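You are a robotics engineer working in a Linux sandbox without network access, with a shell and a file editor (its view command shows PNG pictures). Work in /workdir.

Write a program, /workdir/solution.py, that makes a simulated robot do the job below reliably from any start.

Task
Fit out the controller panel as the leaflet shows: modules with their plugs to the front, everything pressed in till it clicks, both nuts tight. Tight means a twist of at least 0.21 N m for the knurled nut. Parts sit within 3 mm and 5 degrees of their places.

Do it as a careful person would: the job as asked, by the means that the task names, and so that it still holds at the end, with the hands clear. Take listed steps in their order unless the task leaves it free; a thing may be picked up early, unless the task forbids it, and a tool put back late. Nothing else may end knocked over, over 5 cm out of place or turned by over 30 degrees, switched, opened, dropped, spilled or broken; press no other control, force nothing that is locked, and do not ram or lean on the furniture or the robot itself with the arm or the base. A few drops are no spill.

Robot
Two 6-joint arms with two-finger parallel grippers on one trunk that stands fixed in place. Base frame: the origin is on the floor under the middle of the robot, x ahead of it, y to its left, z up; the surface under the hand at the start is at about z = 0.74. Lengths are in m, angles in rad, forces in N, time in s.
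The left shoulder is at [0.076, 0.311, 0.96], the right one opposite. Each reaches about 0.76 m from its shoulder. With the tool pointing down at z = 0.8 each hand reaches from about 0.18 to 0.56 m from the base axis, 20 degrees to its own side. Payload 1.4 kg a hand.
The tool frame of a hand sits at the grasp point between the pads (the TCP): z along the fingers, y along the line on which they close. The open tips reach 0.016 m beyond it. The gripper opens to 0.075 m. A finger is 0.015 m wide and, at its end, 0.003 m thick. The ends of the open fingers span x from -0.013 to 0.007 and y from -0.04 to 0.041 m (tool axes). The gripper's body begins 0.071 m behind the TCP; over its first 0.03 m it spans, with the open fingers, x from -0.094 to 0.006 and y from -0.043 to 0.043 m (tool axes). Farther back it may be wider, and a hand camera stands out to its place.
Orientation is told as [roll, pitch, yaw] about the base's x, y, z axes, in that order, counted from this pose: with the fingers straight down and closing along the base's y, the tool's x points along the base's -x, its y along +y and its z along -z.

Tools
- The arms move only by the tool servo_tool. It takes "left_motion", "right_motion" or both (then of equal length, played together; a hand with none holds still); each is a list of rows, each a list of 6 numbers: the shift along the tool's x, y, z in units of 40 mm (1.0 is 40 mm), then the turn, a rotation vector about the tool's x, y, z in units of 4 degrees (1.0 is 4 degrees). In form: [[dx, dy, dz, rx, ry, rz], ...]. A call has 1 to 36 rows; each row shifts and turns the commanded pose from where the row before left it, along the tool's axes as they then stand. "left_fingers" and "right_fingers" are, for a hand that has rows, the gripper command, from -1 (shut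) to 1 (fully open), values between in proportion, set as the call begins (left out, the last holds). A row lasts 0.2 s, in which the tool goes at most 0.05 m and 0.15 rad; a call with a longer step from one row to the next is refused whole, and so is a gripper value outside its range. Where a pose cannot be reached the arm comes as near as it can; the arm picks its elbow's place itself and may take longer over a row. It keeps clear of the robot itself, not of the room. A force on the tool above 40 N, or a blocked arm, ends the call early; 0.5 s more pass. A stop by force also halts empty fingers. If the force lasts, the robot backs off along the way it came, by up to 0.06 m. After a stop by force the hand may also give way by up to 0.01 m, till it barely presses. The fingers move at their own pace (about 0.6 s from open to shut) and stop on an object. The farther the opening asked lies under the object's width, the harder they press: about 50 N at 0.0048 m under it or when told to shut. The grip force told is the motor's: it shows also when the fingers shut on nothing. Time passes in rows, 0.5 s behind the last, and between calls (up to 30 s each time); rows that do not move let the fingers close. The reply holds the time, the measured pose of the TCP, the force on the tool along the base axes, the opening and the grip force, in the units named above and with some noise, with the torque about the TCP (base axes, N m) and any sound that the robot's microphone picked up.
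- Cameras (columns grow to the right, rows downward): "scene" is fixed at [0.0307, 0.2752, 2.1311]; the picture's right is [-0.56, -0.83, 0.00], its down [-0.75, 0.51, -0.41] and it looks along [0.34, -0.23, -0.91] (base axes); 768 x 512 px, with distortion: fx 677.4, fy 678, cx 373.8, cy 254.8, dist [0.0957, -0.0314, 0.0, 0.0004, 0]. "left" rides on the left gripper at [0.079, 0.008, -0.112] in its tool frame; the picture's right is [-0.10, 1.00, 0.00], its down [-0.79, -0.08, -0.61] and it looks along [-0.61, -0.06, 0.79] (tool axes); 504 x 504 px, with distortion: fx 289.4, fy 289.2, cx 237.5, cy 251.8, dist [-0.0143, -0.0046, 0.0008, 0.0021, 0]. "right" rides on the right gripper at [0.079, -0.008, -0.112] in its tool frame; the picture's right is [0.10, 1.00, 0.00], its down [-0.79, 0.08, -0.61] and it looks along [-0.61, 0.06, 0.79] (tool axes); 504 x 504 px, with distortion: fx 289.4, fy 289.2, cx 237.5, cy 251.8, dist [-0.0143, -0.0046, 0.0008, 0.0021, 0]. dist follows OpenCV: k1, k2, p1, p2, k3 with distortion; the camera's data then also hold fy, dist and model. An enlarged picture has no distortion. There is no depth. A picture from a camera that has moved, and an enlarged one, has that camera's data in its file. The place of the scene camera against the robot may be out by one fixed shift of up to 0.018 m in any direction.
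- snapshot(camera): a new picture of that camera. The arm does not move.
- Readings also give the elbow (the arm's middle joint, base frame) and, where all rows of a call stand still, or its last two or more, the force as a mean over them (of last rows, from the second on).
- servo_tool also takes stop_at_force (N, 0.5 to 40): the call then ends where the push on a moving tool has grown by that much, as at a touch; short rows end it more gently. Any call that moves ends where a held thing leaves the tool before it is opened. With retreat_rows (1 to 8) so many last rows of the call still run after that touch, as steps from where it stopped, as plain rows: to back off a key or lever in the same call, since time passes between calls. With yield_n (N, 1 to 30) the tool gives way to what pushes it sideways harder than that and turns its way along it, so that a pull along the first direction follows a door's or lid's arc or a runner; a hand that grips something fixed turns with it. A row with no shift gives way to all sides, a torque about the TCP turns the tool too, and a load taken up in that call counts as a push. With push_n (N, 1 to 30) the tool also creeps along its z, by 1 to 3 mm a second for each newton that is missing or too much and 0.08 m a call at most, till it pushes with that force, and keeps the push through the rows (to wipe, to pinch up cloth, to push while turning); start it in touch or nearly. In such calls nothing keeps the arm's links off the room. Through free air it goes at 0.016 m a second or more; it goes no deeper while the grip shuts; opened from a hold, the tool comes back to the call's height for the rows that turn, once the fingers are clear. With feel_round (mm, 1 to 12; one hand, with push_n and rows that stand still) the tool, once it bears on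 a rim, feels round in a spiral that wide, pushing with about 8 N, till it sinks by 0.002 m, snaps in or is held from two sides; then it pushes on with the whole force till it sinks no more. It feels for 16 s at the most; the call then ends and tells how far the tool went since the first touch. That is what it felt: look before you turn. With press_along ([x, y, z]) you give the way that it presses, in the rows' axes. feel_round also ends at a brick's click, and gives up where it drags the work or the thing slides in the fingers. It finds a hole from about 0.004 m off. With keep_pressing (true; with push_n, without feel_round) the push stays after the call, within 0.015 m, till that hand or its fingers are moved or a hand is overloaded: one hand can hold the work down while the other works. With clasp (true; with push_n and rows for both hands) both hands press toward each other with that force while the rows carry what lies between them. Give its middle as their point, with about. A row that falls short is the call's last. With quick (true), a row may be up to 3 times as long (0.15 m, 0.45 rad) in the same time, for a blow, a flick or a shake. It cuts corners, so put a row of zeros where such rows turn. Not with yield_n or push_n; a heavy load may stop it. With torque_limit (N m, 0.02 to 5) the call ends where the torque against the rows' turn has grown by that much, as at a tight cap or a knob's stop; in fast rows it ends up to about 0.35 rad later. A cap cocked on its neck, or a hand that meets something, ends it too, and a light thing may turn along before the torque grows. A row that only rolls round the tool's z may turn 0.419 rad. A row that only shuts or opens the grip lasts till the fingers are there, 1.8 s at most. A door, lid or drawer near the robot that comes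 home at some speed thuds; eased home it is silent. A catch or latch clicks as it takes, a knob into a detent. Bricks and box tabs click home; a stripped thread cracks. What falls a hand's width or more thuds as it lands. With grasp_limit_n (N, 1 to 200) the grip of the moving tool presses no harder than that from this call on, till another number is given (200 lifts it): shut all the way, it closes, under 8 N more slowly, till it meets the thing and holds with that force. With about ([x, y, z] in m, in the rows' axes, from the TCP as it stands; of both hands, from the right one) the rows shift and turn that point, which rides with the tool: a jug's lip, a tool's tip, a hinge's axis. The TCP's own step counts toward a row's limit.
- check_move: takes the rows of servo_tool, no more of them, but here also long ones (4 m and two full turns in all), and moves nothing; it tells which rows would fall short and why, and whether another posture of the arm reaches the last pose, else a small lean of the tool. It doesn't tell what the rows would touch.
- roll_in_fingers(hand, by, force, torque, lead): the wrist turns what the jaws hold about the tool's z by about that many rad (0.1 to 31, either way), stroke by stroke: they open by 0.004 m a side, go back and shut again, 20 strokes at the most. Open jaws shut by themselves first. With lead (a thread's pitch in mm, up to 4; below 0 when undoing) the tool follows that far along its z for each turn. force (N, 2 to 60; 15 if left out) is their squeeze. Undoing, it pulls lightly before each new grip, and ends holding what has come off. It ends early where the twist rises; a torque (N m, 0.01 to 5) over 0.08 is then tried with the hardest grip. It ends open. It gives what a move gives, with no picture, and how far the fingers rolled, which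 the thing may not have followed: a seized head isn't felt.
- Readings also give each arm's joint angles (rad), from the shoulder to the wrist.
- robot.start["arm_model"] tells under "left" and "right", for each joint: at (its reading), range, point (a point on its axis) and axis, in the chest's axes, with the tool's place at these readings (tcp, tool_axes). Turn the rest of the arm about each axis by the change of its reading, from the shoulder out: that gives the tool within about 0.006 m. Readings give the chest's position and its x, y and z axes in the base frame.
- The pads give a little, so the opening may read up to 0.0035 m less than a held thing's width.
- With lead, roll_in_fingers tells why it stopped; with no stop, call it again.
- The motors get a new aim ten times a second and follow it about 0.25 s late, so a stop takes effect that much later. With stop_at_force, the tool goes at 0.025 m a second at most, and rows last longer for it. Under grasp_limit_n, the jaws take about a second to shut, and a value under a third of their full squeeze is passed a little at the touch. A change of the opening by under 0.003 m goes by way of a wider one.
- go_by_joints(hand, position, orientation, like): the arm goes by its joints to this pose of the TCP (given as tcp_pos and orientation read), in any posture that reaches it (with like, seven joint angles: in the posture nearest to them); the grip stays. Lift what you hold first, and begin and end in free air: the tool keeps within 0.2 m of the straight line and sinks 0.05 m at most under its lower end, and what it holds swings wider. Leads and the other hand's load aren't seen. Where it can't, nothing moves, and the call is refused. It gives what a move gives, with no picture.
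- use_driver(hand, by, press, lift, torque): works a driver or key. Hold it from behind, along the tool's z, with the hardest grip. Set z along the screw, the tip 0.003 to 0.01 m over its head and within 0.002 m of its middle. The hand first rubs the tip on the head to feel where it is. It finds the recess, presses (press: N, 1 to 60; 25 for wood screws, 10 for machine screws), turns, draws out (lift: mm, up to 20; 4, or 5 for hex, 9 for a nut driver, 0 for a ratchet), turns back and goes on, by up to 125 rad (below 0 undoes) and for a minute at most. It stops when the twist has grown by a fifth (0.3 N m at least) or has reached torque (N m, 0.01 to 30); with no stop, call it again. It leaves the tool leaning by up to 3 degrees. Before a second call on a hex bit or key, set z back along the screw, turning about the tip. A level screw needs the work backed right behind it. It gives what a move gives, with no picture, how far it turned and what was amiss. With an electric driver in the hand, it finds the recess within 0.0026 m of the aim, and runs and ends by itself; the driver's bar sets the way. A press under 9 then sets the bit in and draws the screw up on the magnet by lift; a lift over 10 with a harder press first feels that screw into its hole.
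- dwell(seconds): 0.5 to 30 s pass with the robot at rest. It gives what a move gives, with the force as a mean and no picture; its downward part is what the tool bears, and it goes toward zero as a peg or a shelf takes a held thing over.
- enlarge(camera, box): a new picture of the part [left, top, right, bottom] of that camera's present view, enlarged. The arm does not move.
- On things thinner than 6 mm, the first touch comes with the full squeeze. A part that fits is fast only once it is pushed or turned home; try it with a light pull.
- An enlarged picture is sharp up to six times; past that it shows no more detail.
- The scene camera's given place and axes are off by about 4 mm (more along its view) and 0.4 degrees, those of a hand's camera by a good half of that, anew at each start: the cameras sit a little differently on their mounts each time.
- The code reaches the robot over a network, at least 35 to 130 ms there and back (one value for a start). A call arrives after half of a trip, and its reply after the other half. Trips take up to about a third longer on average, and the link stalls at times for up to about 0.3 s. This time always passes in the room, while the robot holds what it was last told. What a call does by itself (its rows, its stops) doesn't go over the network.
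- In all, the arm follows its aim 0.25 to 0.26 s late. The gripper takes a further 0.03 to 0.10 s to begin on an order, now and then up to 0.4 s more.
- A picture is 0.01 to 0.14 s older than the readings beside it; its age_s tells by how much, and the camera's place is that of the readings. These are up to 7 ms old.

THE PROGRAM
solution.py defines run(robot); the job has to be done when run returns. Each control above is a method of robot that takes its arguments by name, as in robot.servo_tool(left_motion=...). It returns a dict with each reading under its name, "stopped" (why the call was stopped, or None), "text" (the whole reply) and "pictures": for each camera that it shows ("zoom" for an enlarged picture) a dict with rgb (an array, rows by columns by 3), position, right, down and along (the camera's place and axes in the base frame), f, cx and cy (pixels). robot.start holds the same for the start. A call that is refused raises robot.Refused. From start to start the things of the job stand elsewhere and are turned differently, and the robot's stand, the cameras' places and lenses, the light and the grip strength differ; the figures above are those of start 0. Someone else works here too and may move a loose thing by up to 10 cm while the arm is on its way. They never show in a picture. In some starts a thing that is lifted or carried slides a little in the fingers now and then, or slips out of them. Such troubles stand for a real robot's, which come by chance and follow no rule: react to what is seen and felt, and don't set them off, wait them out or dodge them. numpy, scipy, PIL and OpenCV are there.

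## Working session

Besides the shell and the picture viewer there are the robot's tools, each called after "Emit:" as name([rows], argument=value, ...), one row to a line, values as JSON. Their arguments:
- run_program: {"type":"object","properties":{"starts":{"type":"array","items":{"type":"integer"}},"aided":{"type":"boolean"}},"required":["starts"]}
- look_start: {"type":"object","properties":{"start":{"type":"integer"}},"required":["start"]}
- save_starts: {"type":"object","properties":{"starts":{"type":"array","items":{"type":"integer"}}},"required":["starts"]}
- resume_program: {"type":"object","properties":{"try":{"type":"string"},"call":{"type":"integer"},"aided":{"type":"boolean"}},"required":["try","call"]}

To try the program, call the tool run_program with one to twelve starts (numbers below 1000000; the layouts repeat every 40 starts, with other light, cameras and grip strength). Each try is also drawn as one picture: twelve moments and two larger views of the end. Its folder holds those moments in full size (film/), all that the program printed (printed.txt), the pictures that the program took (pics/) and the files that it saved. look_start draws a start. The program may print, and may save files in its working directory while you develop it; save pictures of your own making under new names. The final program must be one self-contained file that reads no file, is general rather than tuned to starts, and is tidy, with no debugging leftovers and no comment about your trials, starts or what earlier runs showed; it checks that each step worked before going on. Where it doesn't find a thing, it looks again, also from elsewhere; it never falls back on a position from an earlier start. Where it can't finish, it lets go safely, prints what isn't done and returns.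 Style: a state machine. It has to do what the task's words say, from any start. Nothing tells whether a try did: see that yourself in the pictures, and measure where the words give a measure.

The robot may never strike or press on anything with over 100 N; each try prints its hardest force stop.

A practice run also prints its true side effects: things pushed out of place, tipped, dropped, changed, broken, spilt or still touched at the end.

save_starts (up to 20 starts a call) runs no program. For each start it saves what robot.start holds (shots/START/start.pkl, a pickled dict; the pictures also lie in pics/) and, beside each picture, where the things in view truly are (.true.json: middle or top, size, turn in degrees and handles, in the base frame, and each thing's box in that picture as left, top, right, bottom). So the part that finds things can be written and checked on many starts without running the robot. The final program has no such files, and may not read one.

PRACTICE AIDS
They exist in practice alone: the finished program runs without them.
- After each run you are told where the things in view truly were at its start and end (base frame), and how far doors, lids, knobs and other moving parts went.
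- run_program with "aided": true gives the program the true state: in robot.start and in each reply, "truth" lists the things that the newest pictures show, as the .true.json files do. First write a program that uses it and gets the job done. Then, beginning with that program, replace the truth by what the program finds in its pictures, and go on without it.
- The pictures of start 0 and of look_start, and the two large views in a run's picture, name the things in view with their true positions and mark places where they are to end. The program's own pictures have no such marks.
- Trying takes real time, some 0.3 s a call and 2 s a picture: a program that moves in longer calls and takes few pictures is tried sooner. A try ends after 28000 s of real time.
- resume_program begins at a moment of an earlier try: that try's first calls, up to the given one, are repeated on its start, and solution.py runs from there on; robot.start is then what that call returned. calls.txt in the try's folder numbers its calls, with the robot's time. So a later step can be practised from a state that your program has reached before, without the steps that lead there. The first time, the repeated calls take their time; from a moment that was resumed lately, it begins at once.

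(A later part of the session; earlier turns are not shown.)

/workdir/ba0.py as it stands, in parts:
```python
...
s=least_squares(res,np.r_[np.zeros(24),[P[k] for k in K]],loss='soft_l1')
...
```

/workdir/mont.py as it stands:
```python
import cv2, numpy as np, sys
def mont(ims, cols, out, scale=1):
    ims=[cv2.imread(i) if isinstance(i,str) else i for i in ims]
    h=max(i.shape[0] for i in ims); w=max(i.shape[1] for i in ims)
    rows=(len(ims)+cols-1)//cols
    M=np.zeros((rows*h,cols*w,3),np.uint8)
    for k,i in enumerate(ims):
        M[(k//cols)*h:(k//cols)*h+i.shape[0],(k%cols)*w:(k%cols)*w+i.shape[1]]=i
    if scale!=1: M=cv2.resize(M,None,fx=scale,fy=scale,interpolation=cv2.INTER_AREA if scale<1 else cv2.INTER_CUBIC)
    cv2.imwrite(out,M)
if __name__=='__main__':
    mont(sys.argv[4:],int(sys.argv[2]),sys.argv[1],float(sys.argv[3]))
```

```bash
cd /workdir; cat >> ba0.py <<'EOF'
for o,r in zip(O,s.fun[:2*len(O)].reshape(-1,2)):
    if np.abs(r).max()>3: print(o,r)
EOF
python3 ba0.py | tail -n +7; cat runs/004_start0/pics/01[13]*.json
```

```text
('S', 'runs/001_start0/pics/006_zoom', 'rx0,-ry,rz', 439, 172) [-1.  -3.7]
('A', '013_zoom', 'rx0,ry,pt', 286, 271) [ 1.2 -3.1]
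('A', '013_zoom', 'bx+bhx,2*bp-bhy,rz', 166, 479) [  3.1 -23.4]
('A', '013_zoom', 'bx+bhx,2*bp+bhy,rz', 235, 480) [  3.7 -23.5]
('A', '013_zoom', 'tx0,ty0,pt', 344, 322) [ 0.3 -8.9]
('A', '013_zoom', 'tx0,ty1,pt', 473, 323) [ 2.2 -8.5]
('A', '013_zoom', 'tx0,ty0,tz', 349, 358) [-0.3 20.9]
('A', '013_zoom', 'tx0,ty1,tz', 488, 360) [-2.6 20.5]
('A', '012_zoom', 'rx1,ry,rz', 476, 194) [-3.8  4.7]
('A', '012_zoom', 'bx+bhx,2*bp-bhy,rz', 353, 158) [-5.   1.9]
('A', '012_zoom', 'bx+bhx,2*bp+bhy,rz', 439, 159) [-5.4  2. ]
('B', '022_zoom', 'rx1,ry,rz', 394, 425) [ 3.1 -1.2]
('B', '022_zoom', 'bx-bhx,2*bp+bhy,rz', 393, 347) [-0.4  3. ]
('B', '023_zoom', 'tx0,ty0,pt', 85, 260) [-4.5  1.3]
{"position": [0.4469, 0.1103, 0.9606], "right": [0.091, 0.9952, 0.0361], "down": [0.5264, -0.0788, 0.8466], "along": [0.8453, -0.0581, -0.5311], "f": 289.4, "cx": 237.5, "cy": 251.8, "fy": 289.2, "dist": [-0.0143, -0.0046, 0.0008, 0.0021, 0], "model": "radial", "age_s": 0.126}{"position": [0.447, 0.1102, 0.9603], "right": [0.091, 0.9952, 0.0361], "down": [0.5264, -0.0788, 0.8466], "along": [0.8453, -0.0581, -0.531], "f": 848.4, "cx": 203.0, "cy": 798.6, "age_s": 0.126}
```

```bash
mkdir -p /workdir/src; cd /workdir/src; cat > a_geo.py <<'EOF'
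import itertools

import cv2
import numpy as np
from scipy import ndimage
from scipy.spatial import ConvexHull
from scipy.spatial.transform import Rotation

MM = 1e-3
DEG = np.pi / 180
TABLE_Z = 0.74
UP = np.array([0.0, 0.0, 1.0])
TOOL_DOWN = np.diag([-1.0, 1.0, -1.0])
HANDS = ("left", "right")


# ---------------------------------------------------------------- poses

def unit(v):
    v = np.asarray(v, float)
    return v / np.maximum(np.linalg.norm(v, axis=-1, keepdims=True), 1e-12)


def turn(rotvec):
    return cv2.Rodrigues(np.asarray(rotvec, float))[0]


def turn_of(R):
    return Rotation.from_matrix(R).as_rotvec()


def frame(p=(0, 0, 0), R=None):
    T = np.eye(4)
    T[:3, 3] = p
    if R is not None:
        T[:3, :3] = R
    return T


def shift(x=0.0, y=0.0, z=0.0):
    """A shift given in millimetres."""
    return frame(np.array([x, y, z]) * MM)


def yawed(angle):
    return frame(R=turn(UP * angle))


def leaning(yaw, lean):
    """Tool turn with the closing line level and the tips leaning away from the camera."""
    return frame(R=turn(UP * yaw) @ turn([0, -lean, 0]) @ TOOL_DOWN)


def inv(T):
    return frame(-T[:3, :3].T @ T[:3, 3], T[:3, :3].T)


def apply(T, points):
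    return np.asarray(points) @ T[:3, :3].T + T[:3, 3]


def nudged(T, step, pivot=None):
    """T shifted by step[:3] and turned by step[3:] about the pivot (outer axes)."""
    pivot = T[:3, 3] if pivot is None else pivot
    R = turn(step[3:])
    return frame(pivot + step[:3] + R @ (T[:3, 3] - pivot), R @ T[:3, :3])


def gap(T, goal):
    """The step that nudges T onto the goal."""
    return np.r_[goal[:3, 3] - T[:3, 3], turn_of(goal[:3, :3] @ T[:3, :3].T)]


def yaw_of(T):
    return np.arctan2(T[1, 0] - T[0, 1], T[0, 0] + T[1, 1])


def tilt_of(T):
    return np.arccos(np.clip(T[2, 2], -1, 1))


def wrapped(angle, period=2 * np.pi):
    return (angle + period / 2) % period - period / 2
EOF
cat > b_vis.py <<'EOF'


# ---------------------------------------------------------------- shapes

class Shape:
    """A rigid thing made of convex solids and of outlines on their faces (given in mm)."""

    def __init__(self):
        self.solids = []
        self.edges = []
        self._table = None

    def prism(self, outline, z0, z1, colour, radius=0.0, smooth=False, creases=True):
        """An upright prism over a counter-clockwise outline; without a colour it only hides and blocks."""
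        outline = np.asarray(outline, float)
        low = np.c_[outline, np.full(len(outline), z0)] * MM
        high = np.c_[outline, np.full(len(outline), z1)] * MM
        along = np.roll(low, -1, 0) - low
        sides = unit(np.c_[along[:, 1], -along[:, 0], along[:, 2]])
        normals = np.vstack([sides, UP, -UP])
        offsets = np.r_[(sides * low).sum(1), z1 * MM, -z0 * MM]
        self.solids.append((normals, offsets, np.vstack([low, high])))
        if colour is not None:
            for i in range(len(outline)):
                j = (i + 1) % len(outline)
                self.edge(high[i], high[j], sides[i], UP, colour, radius, creases)
                self.edge(low[i], low[j], sides[i], -UP, colour, radius, creases)
                self.edge(low[j], high[j], sides[i], sides[j], colour,
                          0 if smooth else radius, creases and not smooth)
        return self

    def box(self, x, y, z, colour, **look):
        return self.prism(rectangle(x, y), z[0], z[1], colour, **look)

    def hull(self, points):
        points = np.asarray(points, float) * MM
        planes = np.unique(ConvexHull(points).equations.round(7), axis=0)
        self.solids.append((planes[:, :3], -planes[:, 3], points))
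        return self

    def opening(self, outline, z, colour):
        """The rim of a hole in an upward face of the given colour."""
        rim = np.c_[outline, np.full(len(outline), z)] * MM
        for a, b in zip(rim, np.roll(rim, -1, 0)):
            self.edge(b, a, UP, UP, colour, 0, True)
        return self

    def edge(self, a, b, face, other_face, colour, radius, crease):
        self.edges.append(np.r_[a, b, face, other_face, colour, radius * MM, crease])
        self._table = None

    @property
    def table(self):
        if self._table is None:
            self._table = np.array(self.edges, float)
        return self._table

    @property
    def corners(self):
        return np.vstack([solid[2] for solid in self.solids])

    def hides(self, eye, points, slack=0.0):
        """Which of the points lie behind or inside a solid, seen from the eye (own axes)."""
        rays = points - eye
        hidden = np.zeros(len(points), bool)
        for normals, offsets, _ in self.solids:
            room = offsets + slack - normals @ eye
            rate = rays @ normals.T
            reach = room / np.where(np.abs(rate) < 1e-12, 1e-12, rate)
            enter = np.where(rate < 0, reach, 0).max(1)
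            leave = np.where(rate >= 0, reach, 1).min(1)
            hidden |= (enter < leave) & (enter < 1)
        return hidden

    def distance(self, points):
        """A lower bound of each point's distance from the solids (own axes)."""
        return np.min([(points @ n.T - d).max(1) for n, d, _ in self.solids], axis=0)


def rectangle(x, y):
    return np.array([[x[0], y[0]], [x[1], y[0]], [x[1], y[1]], [x[0], y[1]]], float)


def polygon(x, y, radius, sides=20, phase=0.0):
    angle = phase + np.arange(sides) * 2 * np.pi / sides
    return np.c_[x + radius * np.cos(angle), y + radius * np.sin(angle)]


def around(middle, half):
    return middle - half, middle + half


# ---------------------------------------------------------------- pictures

class Picture:
    """A camera picture with its lens and its pose."""

    def __init__(self, shot, pose=None):
        self.rgb = np.asarray(shot["rgb"], np.float32)
        axes = np.array([shot["right"], shot["down"], shot["along"]], float).T
        self.pose = frame(shot["position"], Rotation.from_matrix(axes).as_matrix()) if pose is None else pose
        self.focal = np.array([shot["f"], shot.get("fy", shot["f"])], float)
        self.centre = np.array([shot["cx"], shot["cy"]], float)
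        self.dist = np.array(shot.get("dist", np.zeros(5)), float)
        self.size = np.array(self.rgb.shape[1::-1])

    @property
    def eye(self):
        return self.pose[:3, 3]

    def project(self, points):
        """Pixels of the points; those behind the camera land far outside."""
        local = (np.asarray(points) - self.eye) @ self.pose[:3, :3]
        xy = local[..., :2] / np.maximum(local[..., 2:], 1e-3)
        x, y = xy[..., 0], xy[..., 1]
        r2 = np.minimum(x * x + y * y, 1.8)
        k1, k2, p1, p2, k3 = self.dist
        gain = 1 + r2 * (k1 + r2 * (k2 + r2 * k3))
        x0, y0 = np.clip(x, -1.3, 1.3), np.clip(y, -1.3, 1.3)
        bent = np.stack([x * gain + 2 * p1 * x0 * y0 + p2 * (r2 + 2 * x0 * x0),
                         y * gain + 2 * p2 * x0 * y0 + p1 * (r2 + 2 * y0 * y0)], -1)
        return np.where(local[..., 2:] > 0.01, bent * self.focal + self.centre, -1e4)

    def rays(self, pixels):
        matrix = np.array([[self.focal[0], 0, self.centre[0]], [0, self.focal[1], self.centre[1]], [0, 0, 1]])
        xy = cv2.undistortPoints(np.asarray(pixels, float).reshape(-1, 1, 2), matrix, self.dist)[:, 0]
        return unit(np.c_[xy, np.ones(len(xy))] @ self.pose[:3, :3].T)

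    def inside(self, pixels, margin=3):
        return ((pixels > margin) & (pixels < self.size - 1 - margin)).all(-1)

    def sample(self, pixels, image=None):
        flat = np.asarray(pixels, np.float32).reshape(-1, 2)
        count = len(flat)
        flat = np.vstack([flat, np.zeros((-count % 1024 or (count == 0) * 1024, 2), np.float32)])
        image = self.rgb if image is None else image
        out = cv2.remap(image, flat.reshape(-1, 1024, 2), None, cv2.INTER_LINEAR, borderMode=cv2.BORDER_REPLICATE)
        return out.reshape((-1,) + image.shape[2:])[:count].reshape(np.shape(pixels)[:-1] + image.shape[2:])


def likeness(seen, colour):
    """How well (0 to 1) a seen colour fits a paint under unknown shading."""
    colour = np.asarray(colour, np.float32)
    shade = np.clip((seen * colour).sum(-1) / (colour * colour).sum(-1), 0.3, 1.45)
    miss = np.linalg.norm(seen - shade[..., None] * colour, axis=-1)
    return 1 / (1 + (miss / (14 + 0.17 * np.linalg.norm(seen, axis=-1))) ** 4)


class Outline:
    """Points along those edges of a shape that a picture should show."""

    def __init__(self, picture, shape, pose, others=(), spacing=7.0, limit=700):
        self.picture = picture
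        table = shape.table
        eye = apply(inv(pose), picture.eye)
        sight = unit(eye - (table[:, :3] + table[:, 3:6]) / 2)
        facing = np.c_[(table[:, 6:9] * sight).sum(1), (table[:, 9:12] * sight).sum(1)]
        rim = (facing.max(1) > 0) & (facing.min(1) <= 0)
        crease = (facing.min(1) > 0.08) & (table[:, 16] > 0)
        ends = picture.project(apply(pose, table[:, :6].reshape(-1, 2, 3)))
        length = np.minimum(np.linalg.norm(ends[:, 1] - ends[:, 0], axis=1), 1500)
        counts = np.where(rim | crease, np.maximum(np.round(length / spacing - 0.3), length > 2.5), 0).astype(int)
        edge = np.repeat(np.arange(len(table)), counts)
        share = (np.arange(len(edge)) - np.repeat(np.cumsum(counts) - counts, counts) + 0.7) / (counts[edge] + 0.4)
        points = self.points_on(table, edge, share, rim[edge], eye)
        keep = np.flatnonzero(picture.inside(picture.project(apply(pose, points)), 4))
        keep = keep[np.linspace(0, len(keep) - 1, min(len(keep), 2 * limit)).astype(int)]
        near = points[keep] + unit(eye - points[keep]) * (0.4 * MM + 3 * table[edge[keep], 15:16])
        shown = ~shape.hides(eye, near, -0.05 * MM)
        for other, other_pose, slack in others:
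            back = inv(other_pose)
            shown &= ~other.hides(apply(back, picture.eye), apply(back @ pose, near), slack)
        keep = keep[shown]
        keep = keep[np.linspace(0, len(keep) - 1, min(len(keep), limit)).astype(int)]
        self.edge, self.share, self.rim, self.points = edge[keep], share[keep], rim[edge[keep]], points[keep]
        row = table[self.edge]
        self.colour = row[:, 12:15]
        self.trust = np.where(self.rim | (row[:, 15] == 0), 1.0, 0.4)
        self.span = np.minimum(length[self.edge] / np.maximum(counts[self.edge], 1), spacing)
        along = unit(row[:, 3:6] - row[:, :3])
        self.pixels = picture.project(apply(pose, self.points))
        self.along = unit(picture.project(apply(pose, self.points + along * 1e-4)) - self.pixels)
        self.normal = self.along[:, ::-1] * [1, -1]
        outward = np.where(self.rim[:, None], row[:, 6:9] + row[:, 9:12], np.cross(along, row[:, 6:9]))
        side = ((picture.project(apply(pose, self.points + outward * 1e-4)) - self.pixels) * self.normal).sum(1)
        self.normal *= np.where(side < 0, -1, 1)[:, None]

    @staticmethod
    def points_on(table, edge, share, rim, eye):
        row = table[edge]
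        points = row[:, :3] + (row[:, 3:6] - row[:, :3]) * share[:, None]
        corner = row[:, 6:9] + row[:, 9:12]
        grazed = unit(np.cross(row[:, 3:6] - row[:, :3], points - eye))
        grazed *= np.sign((grazed * corner).sum(1))[:, None]
        return points + row[:, 15:16] * (np.where(rim[:, None], grazed, unit(corner)) - corner)

    def __len__(self):
        return len(self.points)

    def measure(self, reach, blur):
        """Finds up to three colour steps across the outline at each point."""
        steps = np.arange(-reach - 5, reach + 6)
        slide = np.linspace(-0.4, 0.4, 5)[None, :, None] * self.span[:, None, None] * self.along[:, None, :]
        grid = (self.pixels[:, None, :] + slide)[:, None] + steps[None, :, None, None] * self.normal[:, None, None, :]
        profile = self.picture.sample(grid).mean(2)
        slope = np.linalg.norm(ndimage.gaussian_filter1d(profile, blur, axis=1, order=1), axis=2)
        level = ndimage.gaussian_filter1d(np.linalg.norm(profile, axis=2), 2.5, axis=1)
        contrast = slope / (level + 90)
        strength = contrast ** 2 / (contrast ** 2 + 0.012 ** 2) * (0.55 + np.minimum(contrast / 0.2, 0.45))
        strength *= np.roll(likeness(profile, self.colour[:, None, :]), 3, axis=1)
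        peak = (slope >= np.roll(slope, 1, 1)) & (slope > np.roll(slope, -1, 1)) & (np.abs(steps) <= reach)
        strength *= peak & self.picture.inside(grid[:, :, 2], 1)
        best = np.argsort(-strength, axis=1)[:, :3].clip(1, len(steps) - 2)
        before, at, after = (np.take_along_axis(slope, best + k, 1) for k in (-1, 0, 1))
        fine = np.clip(0.5 * (before - after) / np.minimum(before - 2 * at + after, -1e-6), -0.5, 0.5)
        self.offsets = steps[best] + fine
        self.strength = np.take_along_axis(strength, best, 1)

    def match(self, pose, width):
        """Each point's miss (px) to its likeliest colour step, and that step's weight."""
        moved = ((self.picture.project(apply(pose, self.points)) - self.pixels) * self.normal).sum(1)
        miss = self.offsets - moved[:, None]
        weight = self.strength / (1 + (miss / width) ** 2) ** 2
        best = weight.argmax(1)[:, None]
        return np.take_along_axis(miss, best, 1)[:, 0], np.take_along_axis(weight, best, 1)[:, 0]

    def slopes(self, pose, pivot):
        """How each point moves across the outline (px) as the pose is nudged."""
        points = apply(pose, self.points)
        here = self.picture.project(points)
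        by_shift = np.stack([((self.picture.project(points + d) - here) * self.normal).sum(1)
                             for d in np.eye(3) * 1e-5], 1) / 1e-5
        return np.c_[by_shift, np.cross(points - pivot, by_shift)]


class Fit:
    """A pose found in pictures: with the share of its outline that was met, and its uncertainty."""

    def __init__(self, pose, score=0.0, count=0, spread=None):
        self.pose, self.score, self.count, self.spread = pose, score, count, spread


def firmness(shifts, turns, axes=None):
    """The information matrix of a guess good to so many mm and degrees along the given axes."""
    sigma = np.r_[np.broadcast_to(shifts, 3) * MM, np.broadcast_to(turns, 3) * DEG]
    both = np.kron(np.eye(2), np.eye(3) if axes is None else axes)
    return both @ np.diag(sigma ** -2.0) @ both.T


def fit_pose(pictures, shape, start, prior, others=(), reaches=(10, 5, 3), guess=None, pivot=None):
    """Draws a shape's edges onto the colour steps of the pictures, held near the guess by the prior."""
    guess = start if guess is None else guess
    anchor = np.zeros(3) if pivot is None else apply(inv(guess), pivot)
    pose = start
    for reach in reaches:
        outlines = [o for o in (Outline(p, shape, pose, others) for p in pictures) if len(o)]
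        if sum(map(len, outlines)) < 12:
            return Fit(pose)
        for outline in outlines:
            outline.measure(reach, 1.0 if reach < 8 else 1.3)
        for width in np.geomspace(0.8 * reach, max(1.0, 0.2 * reach), 6):
            centre = apply(pose, anchor)
            away = np.r_[apply(guess, anchor) - centre, gap(pose, guess)[3:]]
            normal, pull = prior.copy(), prior @ away
            for outline in outlines:
                miss, weight = outline.match(pose, width)
                slopes = outline.slopes(pose, centre)
                weighted = slopes.T * (weight * outline.trust / (1.0 + 0.5 * width ** 2))
                normal += weighted @ slopes
                pull += weighted @ miss
            pose = nudged(pose, np.linalg.solve(normal, pull), centre)
    met = np.concatenate([np.minimum(o.match(pose, 1.8)[1] / 0.45, 1) * o.trust for o in outlines])
    score = met.sum() / sum(o.trust.sum() for o in outlines)
    return Fit(pose, score, len(met), np.sqrt(np.diag(np.linalg.inv(normal))))


def sweep(picture, shape, poses, radius, others=(), keep=3):
    """Slides each of the poses across the picture by up to radius px; gives the best matching ones."""
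    scale = max(1.0, radius / 22)
    smooth = cv2.GaussianBlur(picture.rgb, (0, 0), 1.1 * scale)
    level = np.linalg.norm(smooth, axis=2)[..., None] + 90
    dx, dy = (cv2.Sobel(smooth, cv2.CV_32F, *d, scale=scale / 8) / level for d in ((1, 0), (0, 1)))
    tensor = np.dstack([(dx * dx).sum(2), (dx * dy).sum(2), (dy * dy).sum(2)])
    ticks = np.arange(-radius, radius + 0.1, 1.5 * scale)
    slides = np.stack(np.meshgrid(ticks, ticks), -1)
    paints, found = {}, []
    for pose in poses:
        outline = Outline(picture, shape, pose, others, limit=220)
        if len(outline) < 12:
            continue
        spots = outline.pixels + slides[:, :, None, :]
        nx, ny = outline.normal.T
        t = picture.sample(spots, tensor)
        across = t[..., 0] * nx * nx + 2 * t[..., 1] * nx * ny + t[..., 2] * ny * ny
        vote = np.maximum(3 * across - 2 * (t[..., 0] + t[..., 2]), 0)
        vote = np.sqrt(vote / (vote + 0.035 ** 2)) * picture.inside(spots, 0)
        for colour in np.unique(outline.colour, axis=0):
            if tuple(colour) not in paints:
                paints[tuple(colour)] = likeness(smooth, colour).astype(np.float32)
            own = (outline.colour == colour).all(1)
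            inner = spots[:, :, own] - outline.normal[own] * (1.5 + 1.5 * scale)
            vote[:, :, own] *= picture.sample(inner, paints[tuple(colour)])
        score = (vote * outline.trust).sum(2) / (outline.trust.sum() + 8)
        middle = apply(pose, outline.points.mean(0))
        pixel = picture.project(middle)
        peaks = np.argwhere(score == ndimage.maximum_filter(score, 7))
        for row, column in sorted(peaks, key=lambda at: -score[tuple(at)])[:keep]:
            was, now = picture.rays([pixel, pixel + slides[row, column]])
            found.append((score[row, column], pose, was, now))
    return sorted(found, key=lambda entry: -entry[0])[:keep]


def swung(picture, pose, was, now):
    """The pose after a turn about the eye that takes one ray to the other."""
    return nudged(pose, np.r_[0, 0, 0, np.cross(was, now)], picture.eye)


def slid(picture, pose, was, now):
    """The pose after a shift across the view that takes it from one ray to the other."""
    return nudged(pose, np.r_[(now - was) * np.linalg.norm(pose[:3, 3] - picture.eye), 0, 0, 0])
EOF
cd ..; cat > dev.py <<'EOF'
import json, pickle, glob, os, time, sys
_src=''.join(open(f).read() for f in sorted(glob.glob('/workdir/src/[a-y]_*.py')))
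exec(compile(_src,'ALL','exec'))
open('/workdir/v/ALL.py','w').write(_src)
from mont import mont
np.set_printoptions(precision=2,suppress=True,linewidth=200)
def load(path):
    c=json.load(open(path+'.json')); c['rgb']=cv2.imread(path+'.png')[:,:,::-1]; return c
def overlay(pic,items,scale=1,gain=1.0):
    im=np.clip(255*(pic.rgb[:,:,::-1]/255)**gain,0,255).astype(np.uint8).copy()
    if scale!=1: im=cv2.resize(im,None,fx=scale,fy=scale,interpolation=cv2.INTER_CUBIC)
    for it in items:
        shape,pose=it[:2]; others=it[2] if len(it)>2 else ()
        o=Outline(pic,shape,pose,others)
        if not len(o): continue
        o.measure(3,1.0); m,w=o.match(pose,1.8)
        for p,ww in zip(o.pixels,w):
            cv2.circle(im,tuple((((p+.5)*scale-.5)*16).round().astype(int).tolist()),14,(0,255,255) if ww>.3 else (255,0,255),-1,cv2.LINE_AA,4)
    return im
def pr(T): return np.r_[T[:3,3]*1e3,turn_of(T[:3,:3])/DEG]
def mmdeg(v): return np.r_[v[:3]*1e3,v[3:]/DEG]
EOF
cat > ba1.py <<'EOF'
from dev import *
BLACK=(48,48,52);SOCK=(75,72,72);PLATE=(185,180,165);TGREY=(160,160,155);TBLUE=(50,90,180);STEEL=(150,155,150)
P={'pt':3,'rx0': 8.8, 'rx1': 75.9, 'ry': 84.1, 'rz': 15.5, 'bx': 42.9, 'bhx': 20.5, 'bhy': 11.1,'bp':31, 'sx': -46.2, 'sy': 97.2, 'sp': 30.4, 'shx': 22.5, 'shy': 13.0, 'sz': 19.8, 'sl': 6.7, 'slh': 8.8,'slw':1.2, 'fx': -46.5, 'fy': -71.9, 'fp': 26.0, 'fhx': 19.7, 'fhy': 7.8, 'fz': 21.7, 'f0': 3.6, 'f1': 12.5,'fw':1., 'tx0': 21.8, 'tx1': 65.1, 'ty0': 101.3, 'ty1': 138.1, 'tz': 28.6, 'ux': -45.6, 'uy1': 129.0, 'uy2': -25.3, 'uh': 55.2, 'uz': 79.3,'ur':4,'hr':7.5, 'phx': 83.5, 'phy': 153.3,'px':0}
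def panel(P):
    g=type('o',(),P); s=Shape()
    s.box(around(g.px,g.phx),around(0,g.phy),(0,g.pt),PLATE,creases=False)
    s.box((g.rx0,g.rx1),around(0,g.ry),(g.pt,g.rz),BLACK)
    for i in range(5): s.opening(rectangle(around(g.bx,g.bhx),around((2-i)*g.bp,g.bhy)),g.rz,BLACK)
    for i in range(4):
        y=g.sy-i*g.sp; s.box(around(g.sx,g.shx),around(y,g.shy),(g.pt,g.sz),SOCK)
        for k in (-1,1): s.opening(rectangle(around(g.sx,g.slh),around(y+k*g.sl,g.slw)),g.sz,SOCK)
    for i in range(3):
        y=g.fy-i*g.fp; s.box(around(g.fx,g.fhx),around(y,g.fhy),(g.pt,g.fz),BLACK)
        for k in (-1,1): s.opening(rectangle(sorted((g.fx+k*g.f0,g.fx+k*g.f1)),around(y,g.fw)),g.fz,BLACK)
    m=g.ty0+(g.ty1-g.ty0)*2/3
    for k in (-1,1):
        s.box((g.tx0,g.tx1),sorted((k*g.ty0,k*m)),(g.pt,g.tz),TGREY); s.box((g.tx0,g.tx1),sorted((k*m,k*g.ty1)),(g.pt,g.tz),TBLUE)
    for y in (g.uy1,g.uy2):
        s.prism(polygon(g.ux,y,g.hr,6,HEXPH),g.pt,g.uh,STEEL); s.prism(polygon(g.ux,y,g.ur,16),g.uh,g.uz,(190,190,195),smooth=True,creases=False)
    return s
HEXPH=np.pi/6
D='runs/004_start0/pics/'
T0=frame([.575,.028,.74])
CAMT=frame([.079,0,-.112])
def grip(pic,h):
    s=Shape()
    for k in (-1,1): s.hull([(x,k*y,z) for x,y,z in [(8,36,18),(-12,36,18),(8,42,18),(-12,42,18),(8,36,-71),(-95,36,-71),(8,75,-71),(-95,75,-71)]])
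    s.box((-95,8),(-76,76),(-200,-66),None)
    return s
MOUNT={h:frame([.079,.008*k,-.112],Rotation.from_matrix(np.array([[-.0965*k,.9953,0],[-.7888,-.0765*k,-.6099],[-.607,-.0589*k,.7925]]).T).as_matrix()) for h,k in (('left',1),('right',-1))}
def others(pic,h): return [(grip(pic,h),pic.pose@inv(MOUNT[h]),1*MM)]
if __name__=='__main__':
    groups=[('left',['011_left','012_zoom','013_zoom']),('left',['015_left','016_zoom','017_zoom']),('left',['021_left','022_zoom','023_zoom']),('left',['025_left','026_zoom','027_zoom']),('right',['050_right','051_zoom','052_zoom']),('right',['044_right','045_zoom']),('right',['031_right']),('right',['040_right'])]
    S=panel(P); ims=[]; out=[]
    for h,g in groups:
        pics=[Picture(load(D+n)) for n in g]; p=pics[0]; O=others(p,h)
        t=time.time()
        poses=[nudged(T0,np.r_[0,0,0,p.pose[:3,2]*a*DEG],p.eye) for a in (-6,-3,0,3,6)]
        c=sweep(p,S,poses,55,O)
        fits=[fit_pose([p],S,swung(p,*e[1:]),firmness(20,6),O,guess=T0,pivot=p.eye,reaches=(14,8,4,3)) for e in c]
        f=max(fits,key=lambda f:f.score)
        print(g[0],[round(e[0],2) for e in c],[round(f.score,2) for f in fits],mmdeg(gap(p.pose,T0@inv(f.pose)@p.pose)),round(time.time()-t,2))
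        ims.append(overlay(p,[(S,f.pose,O)],gain=.7)); out.append((h,g,f.pose))
    pickle.dump(out,open('v/ba1.pkl','wb'))
    mont(ims,4,'v/a.png')
EOF
python3 ba1.py
```

```text
011_left [np.float64(0.36), np.float64(0.34), np.float64(0.3)] [np.float64(0.78), np.float64(0.58), np.float64(0.72)] [ -1.38 -22.49   9.89  -2.71  -6.92   5.79] 0.45
015_left [np.float64(0.51), np.float64(0.41), np.float64(0.37)] [np.float64(0.9), np.float64(0.9), np.float64(0.5)] [ -5.71 -23.87   7.51  -3.76  -2.91   5.64] 0.34
021_left [np.float64(0.46), np.float64(0.4), np.float64(0.38)] [np.float64(0.83), np.float64(0.41), np.float64(0.47)] [ -9.99 -24.98   4.84  -3.66  -4.53   5.3 ] 0.44
025_left [np.float64(0.45), np.float64(0.45), np.float64(0.44)] [np.float64(0.49), np.float64(0.82), np.float64(0.82)] [-13.62 -16.76  12.19  -2.38  -6.08   5.73] 0.42
050_right [np.float64(0.62), np.float64(0.61), np.float64(0.49)] [np.float64(0.83), np.float64(0.83), np.float64(0.83)] [ 6.39 -7.06 -1.07 -0.45  1.69 -0.06] 0.41
044_right [np.float64(0.61), np.float64(0.61), np.float64(0.52)] [np.float64(0.84), np.float64(0.84), np.float64(0.84)] [ 4.41 -6.84  0.43 -0.81  1.52  0.18] 0.35
031_right [np.float64(0.65), np.float64(0.58), np.float64(0.58)] [np.float64(0.88), np.float64(0.88), np.float64(0.88)] [ 2.18 -4.51  2.78 -1.38  1.36 -0.4 ] 0.34
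040_right [np.float64(0.71), np.float64(0.6), np.float64(0.55)] [np.float64(0.95), np.float64(0.95), np.float64(0.95)] [ 3.1  -3.29 -0.22 -0.3   1.29  0.13] 0.3
```

View /workdir/v/a.png

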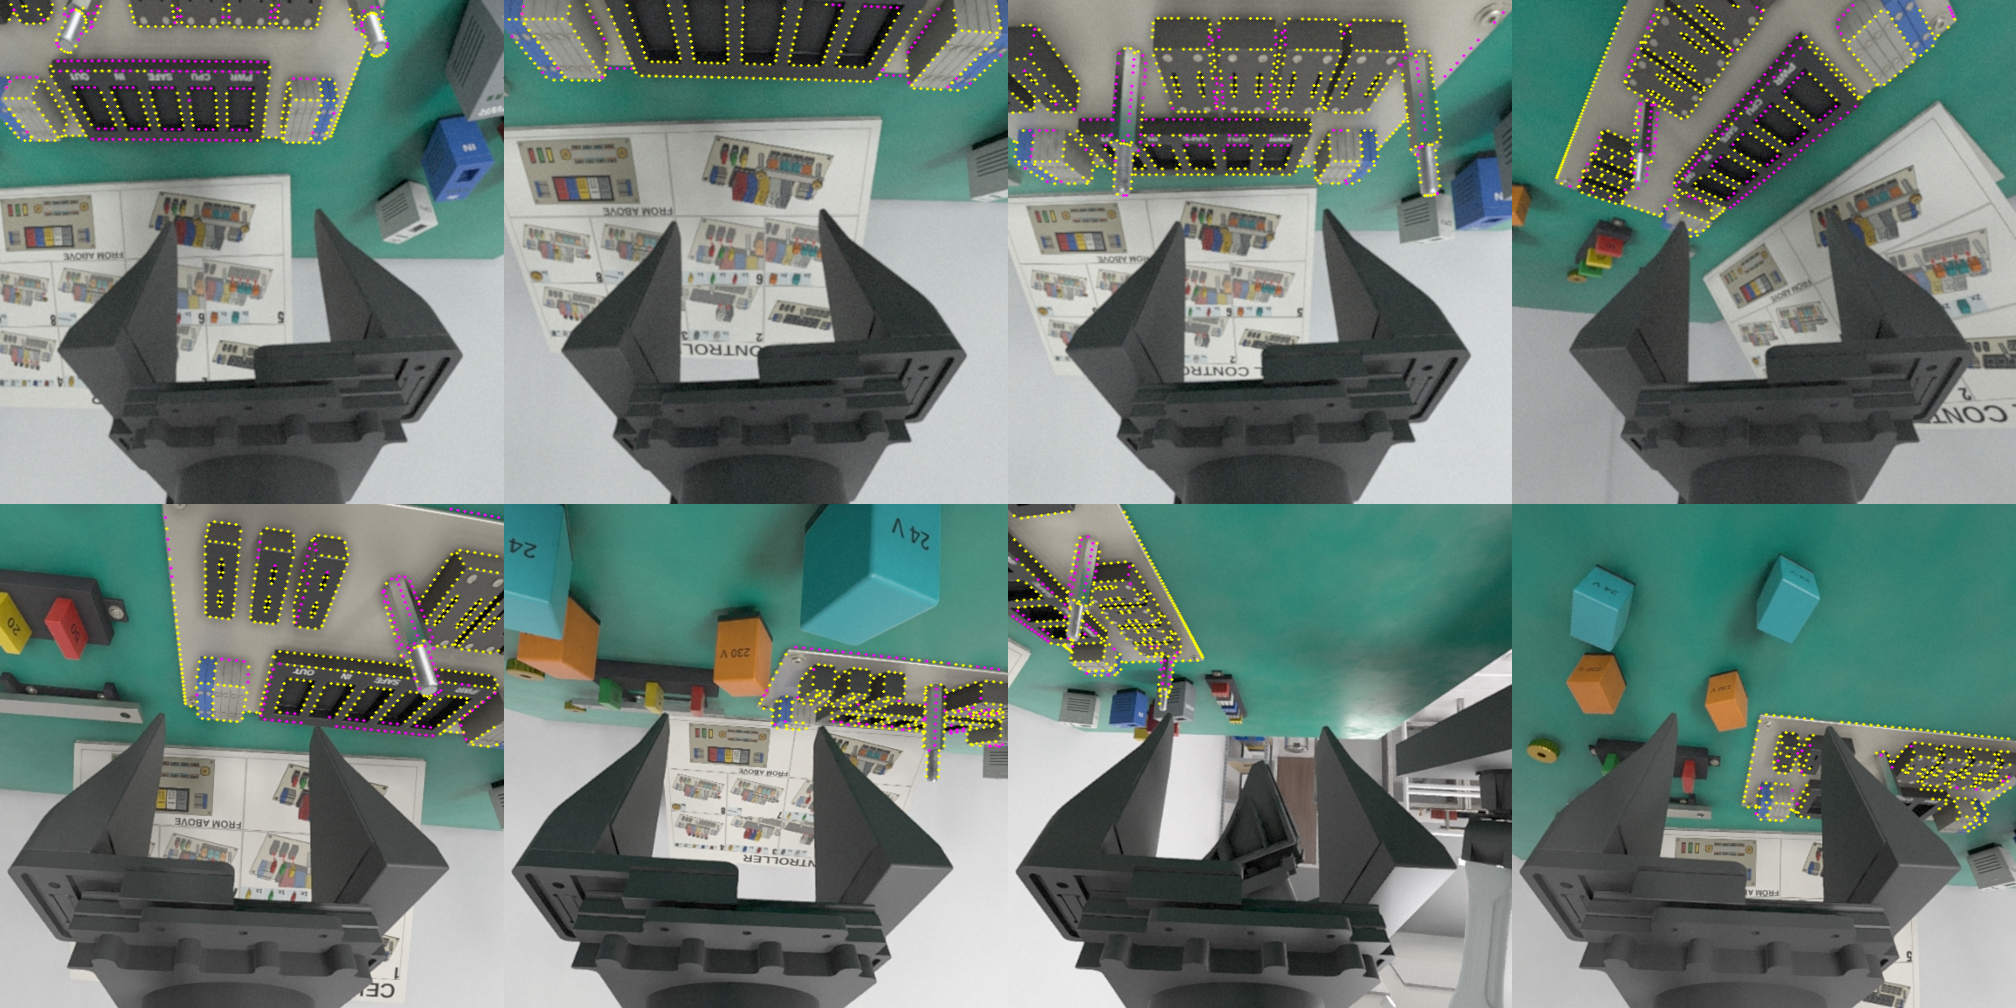

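```bash
cd /workdir; cat > bal.py <<'EOF'
from dev import *
def bundle(make,P,free,views,reaches=(8,6,4,3,3,2),prior_mm=3.,verbose=True,pose_prior=None):
    """views: list of dict(pics, pose, others)"""
    P=dict(P);P0=dict(P)
    for reach in reaches:
        S=make(P)
        T=[make({**P,k:P[k]+.05}).table for k in free]
        outs=[]
        for v in views:
            os_=[Outline(p,S,v['pose'],v['others']) for p in v['pics']]
            os_=[o for o in os_ if len(o)]
            for o in os_:
                o.sc=max(1,o.picture.focal[0]/500)
                o.measure(int(round(reach*o.sc)),1.0 if o.sc<1.5 else 1.3)
                eye=apply(inv(v['pose']),o.picture.eye)
                o.dP=np.stack([(Outline.points_on(t,o.edge,o.share,o.rim,eye)-o.points)/.05 for t in T],2)
            outs.append(os_)
        n=len(free);N=n+6*len(views)
        for width in np.geomspace(.7*reach,max(.8,.25*reach),4):
            H=np.zeros((N,N));g=np.zeros(N)
            H[:n,:n]=np.eye(n)/prior_mm**2; g[:n]=[(P0[k]-P[k])/prior_mm**2 for k in free]
            rs=[]
            for i,(v,os_) in enumerate(zip(views,outs)):
                sl=np.r_[np.arange(n),n+6*i+np.arange(6)]
                H[n+6*i:n+6*i+6,n+6*i:n+6*i+6]+=v.get('prior',firmness(30,10))
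                if 'guess' in v: g[n+6*i:n+6*i+6]+=v['prior']@gap(v['pose'],v['guess'])
                for o in os_:
                    m,w=o.match(v['pose'],width*o.sc**.5); J=o.slopes(v['pose'],v['pose'][:3,3])
                    Jp=np.einsum('nk,nkp->np',J[:,:3]@v['pose'][:3,:3],o.dP)
                    J=np.c_[Jp,J];W=J.T*(w*o.trust)
                    H[np.ix_(sl,sl)]+=W@J; g[sl]+=W@m; rs.append(m[w>.2])
            d=np.linalg.solve(H,g)
            for k,x in zip(free,d): P[k]+=x
            for i,(v,os_) in enumerate(zip(views,outs)):
                v['pose']=nudged(v['pose'],d[n+6*i:n+6*i+6])
                for o in os_: o.points=o.points+o.dP@d[:n]
        if verbose: print(reach,'rms',np.concatenate(rs).std().round(2),len(np.concatenate(rs)),sum(len(o) for a in outs for o in a))
    sd=np.sqrt(np.diag(np.linalg.inv(H)))[:n]
    print(' '.join(f'{k}={P[k]:.2f}({s:.2f})' for k,s in zip(free,sd)))
    return P
EOF
cat > ba2.py <<'EOF'
from ba1 import *
from bal import bundle
P.update(rx0=5,rx1=77,bx=43,bhx=22,px=1,phx=85,phy=155,ty0=102.5)
views=[]
for h,g,pose in pickle.load(open('v/ba1.pkl','rb')):
    pics=[Picture(load(D+n)) for n in g]
    views.append(dict(pics=pics,pose=pose,others=others(pics[0],h)))
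free=[k for k in P if k not in('bp','px','pt')]
P=bundle(panel,P,free,views)
P=bundle(panel,P,free,views,reaches=(3,2,2))
pickle.dump((P,views),open('v/ba2.pkl','wb'))
S=panel(P)
mont([overlay(p,[(S,v['pose'],v['others'])],gain=.7) for v in (views[0],views[2],views[4]) for p in v['pics']],3,'v/a.png')
EOF
python3 ba2.py
```

```text
8 rms 0.82 7558 9932
6 rms 0.64 7366 9957
4 rms 0.49 6689 9969
3 rms 0.41 6213 9973
3 rms 0.4 6229 9973
2 rms 0.39 6238 9969
rx0=7.58(0.10) rx1=78.79(0.10) ry=83.54(0.05) rz=15.94(0.03) bx=43.51(0.09) bhx=23.00(0.04) bhy=11.27(0.02) sx=-46.11(0.11) sy=95.90(0.06) sp=29.94(0.02) shx=22.73(0.03) shy=12.86(0.02) sz=19.22(0.04) sl=6.49(0.02) slh=8.93(0.06) slw=1.11(0.02) fx=-46.16(0.11) fy=-71.78(0.06) fp=25.74(0.02) fhx=19.62(0.03) fhy=7.82(0.01) fz=21.35(0.06) f0=3.71(0.07) f1=12.09(0.06) fw=0.94(0.03) tx0=21.13(0.11) tx1=64.87(0.13) ty0=100.55(0.06) ty1=137.00(0.08) tz=29.36(0.05) ux=-45.48(0.11) uy1=127.89(0.08) uy2=-25.73(0.06) uh=53.84(0.07) uz=76.87(0.12) ur=3.97(0.02) hr=7.10(0.02) phx=83.41(0.10) phy=153.40(0.08)
3 rms 0.4 6255 9966
2 rms 0.4 6268 9967
2 rms 0.4 6275 9965
rx0=7.58(0.10) rx1=78.79(0.10) ry=83.53(0.05) rz=15.93(0.03) bx=43.51(0.09) bhx=23.00(0.04) bhy=11.27(0.02) sx=-46.10(0.11) sy=95.87(0.06) sp=29.93(0.02) shx=22.73(0.03) shy=12.86(0.02) sz=19.21(0.04) sl=6.48(0.02) slh=8.92(0.06) slw=1.11(0.02) fx=-46.14(0.11) fy=-71.79(0.06) fp=25.73(0.02) fhx=19.61(0.03) fhy=7.83(0.01) fz=21.34(0.06) f0=3.69(0.07) f1=12.09(0.06) fw=0.93(0.02) tx0=21.12(0.11) tx1=64.83(0.13) ty0=100.53(0.06) ty1=136.97(0.08) tz=29.37(0.05) ux=-45.45(0.11) uy1=127.88(0.08) uy2=-25.73(0.06) uh=53.81(0.07) uz=76.90(0.12) ur=3.97(0.02) hr=7.10(0.02) phx=83.39(0.10) phy=153.36(0.08)
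```

View /workdir/v/a.png

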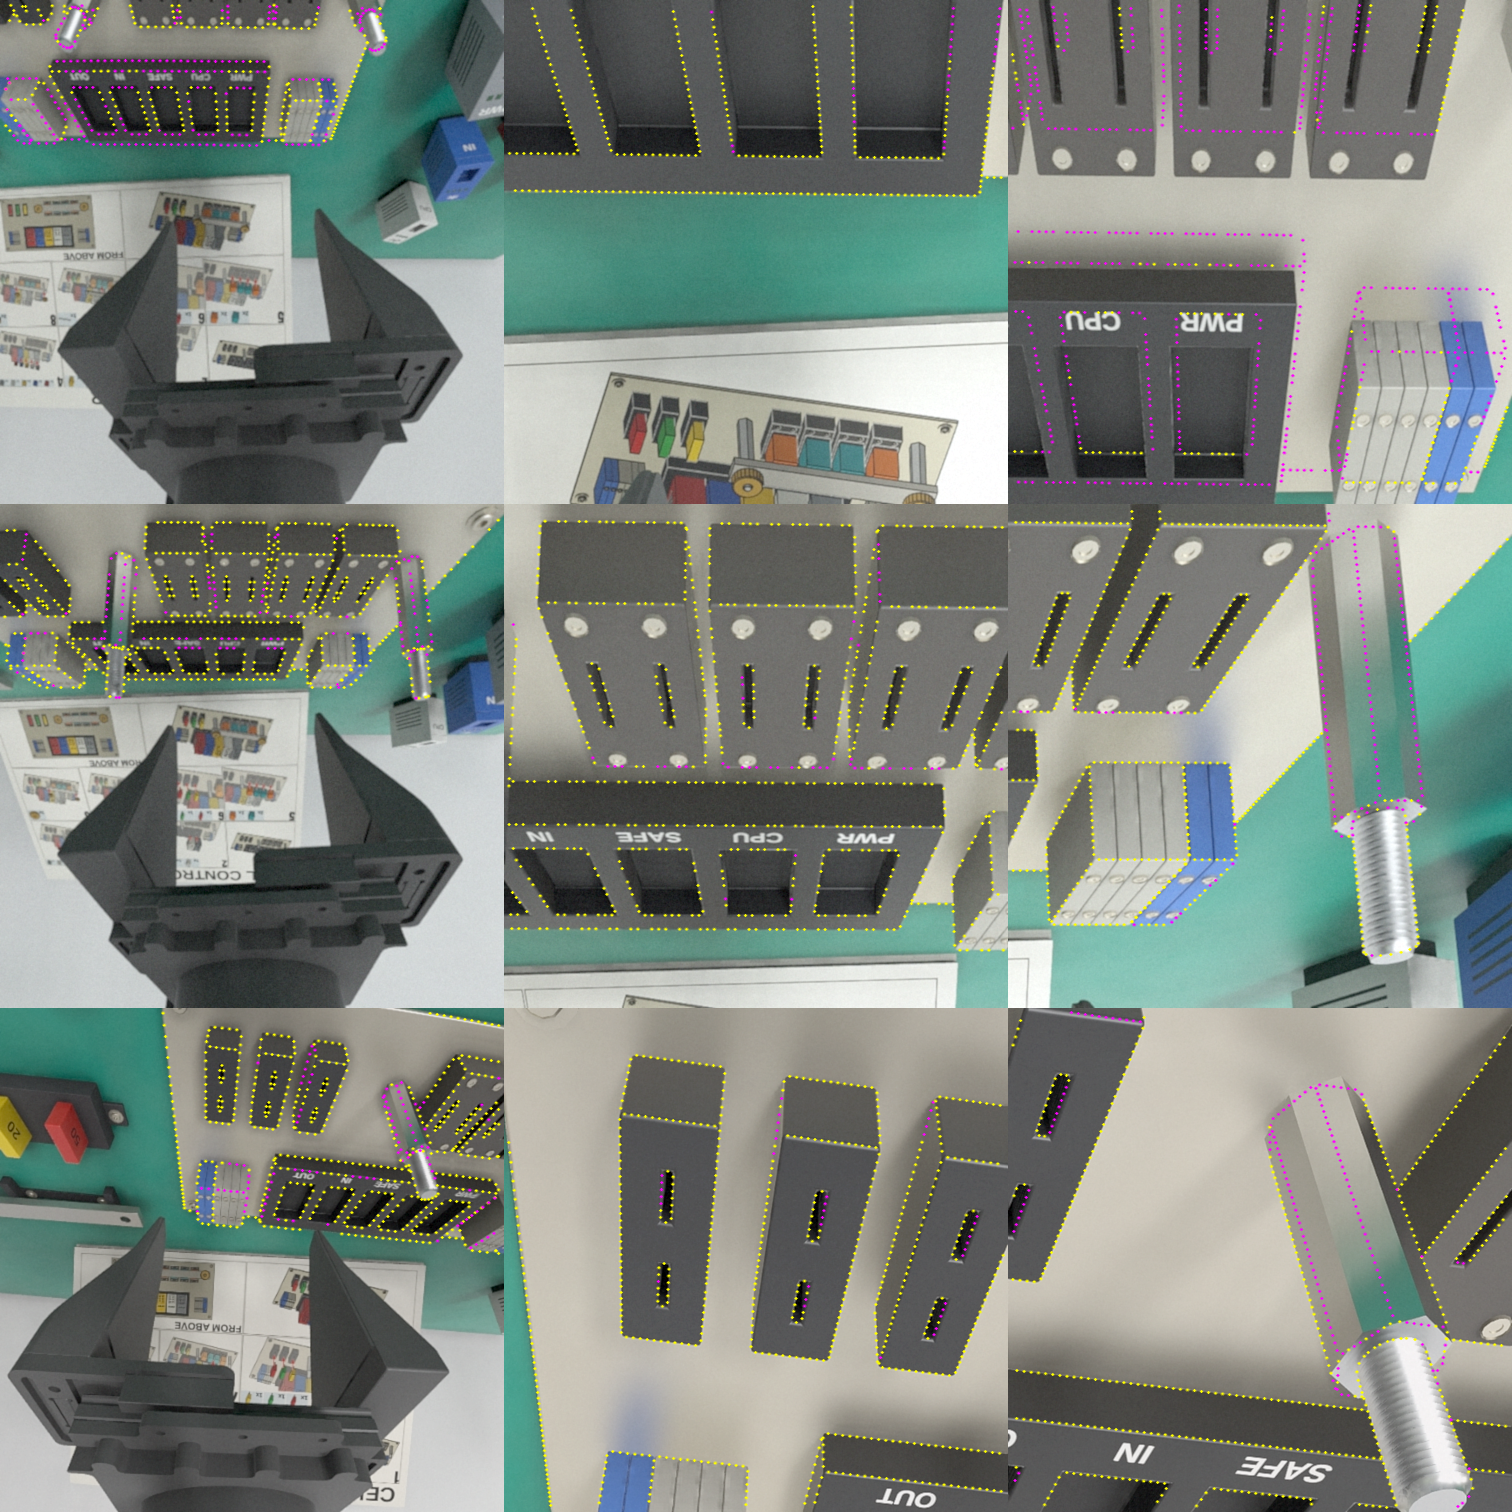

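```bash
cd /workdir; sed -i 's/^HEXPH=.*/HEXPH=0/' ba1.py; cat > ba3.py <<'EOF'
from ba1 import *
from bal import bundle
P,views=pickle.load(open('v/ba2.pkl','rb'))
S=panel(P)
def relocate(p,O,rad=55):
    poses=[nudged(T0,np.r_[0,0,0,p.pose[:3,2]*a*DEG],p.eye) for a in (-6,-3,0,3,6)]
    c=sweep(p,S,poses,rad,O,keep=5)
    fits=[fit_pose([p],S,swung(p,*e[1:]),firmness(20,6),O,guess=T0,pivot=p.eye,reaches=(14,8,4,3)) for e in c]
    return max(fits,key=lambda f:f.score)
v=views[0]; f=relocate(v['pics'][0],v['others']); v['pose']=f.pose; print(f.score)
for s in (2,3,10):
    rec=pickle.load(open(f'runs/005_start{s}/rec.pkl','rb'))
    pics=[e[2] for e in rec if e[0]=='pic'][4:]
    for c in (pics[0],pics[15]):
        p=Picture(c);O=others(p,'left');f=relocate(p,O);print(s,f.score,mmdeg(gap(p.pose,T0@inv(f.pose)@p.pose)))
        views.append(dict(pics=[p],pose=f.pose,others=O))
free=[k for k in P if k not in('bp','px','pt')]
P=bundle(panel,P,free,views,reaches=(4,3,2,2))
pickle.dump((P,views),open('v/ba3.pkl','wb'))
S=panel(P)
mont([overlay(p,[(S,v['pose'],v['others'])],gain=.7) for v in (views[0],views[8],views[9],views[13]) for p in v['pics']],3,'v/a.png')
p=Picture(load('runs/001_start0/pics/006_zoom'))
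c=sweep(p,S,[T0],30);f=fit_pose([p],S,slid(p,*c[0][1:]),firmness(100,1))
print(f.score,pr(f.pose),mmdeg(f.spread))
EOF
python3 ba3.py
```

```text
0.917818304007421
2 0.9363382807095181 [ 2.18  8.47 -1.52  3.46  2.27 -2.33]
2 0.9380897390599207 [ 2.68  4.33  1.93  2.32  2.09 -3.01]
3 0.958623632428829 [ 5.24  2.12 -0.23  3.27 -0.34 -1.29]
3 0.9415315177975836 [ 4.75 -0.8  -3.63  2.67 -0.66 -2.49]
10 0.949778721574515 [-4.2  -4.93  2.76 -3.47 -4.62  0.78]
10 0.9528690530414508 [-1.   -8.2   3.97 -4.24 -8.02  1.07]
4 rms 0.4 10455 13547
3 rms 0.34 9899 13536
2 rms 0.34 9895 13533
2 rms 0.33 9892 13535
rx0=7.41(0.08) rx1=78.82(0.09) ry=83.43(0.04) rz=15.93(0.03) bx=43.34(0.08) bhx=22.94(0.04) bhy=11.23(0.02) sx=-46.42(0.09) sy=95.75(0.05) sp=29.87(0.02) shx=22.77(0.03) shy=12.82(0.02) sz=19.28(0.04) sl=6.45(0.02) slh=8.99(0.05) slw=1.12(0.02) fx=-46.40(0.09) fy=-71.56(0.06) fp=25.75(0.02) fhx=19.66(0.03) fhy=7.84(0.01) fz=21.31(0.05) f0=3.69(0.07) f1=12.12(0.06) fw=0.92(0.02) tx0=21.03(0.09) tx1=64.81(0.12) ty0=100.45(0.05) ty1=136.91(0.07) tz=29.35(0.05) ux=-46.31(0.09) uy1=127.43(0.07) uy2=-25.79(0.05) uh=53.89(0.06) uz=77.74(0.11) ur=3.96(0.01) hr=7.00(0.01) phx=83.52(0.08) phy=153.34(0.08)
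0.9348473143383438 [561.45  27.18 752.59   0.31   0.04  -0.06] [0.31 0.16 0.77 0.12 0.15 0.04]
```

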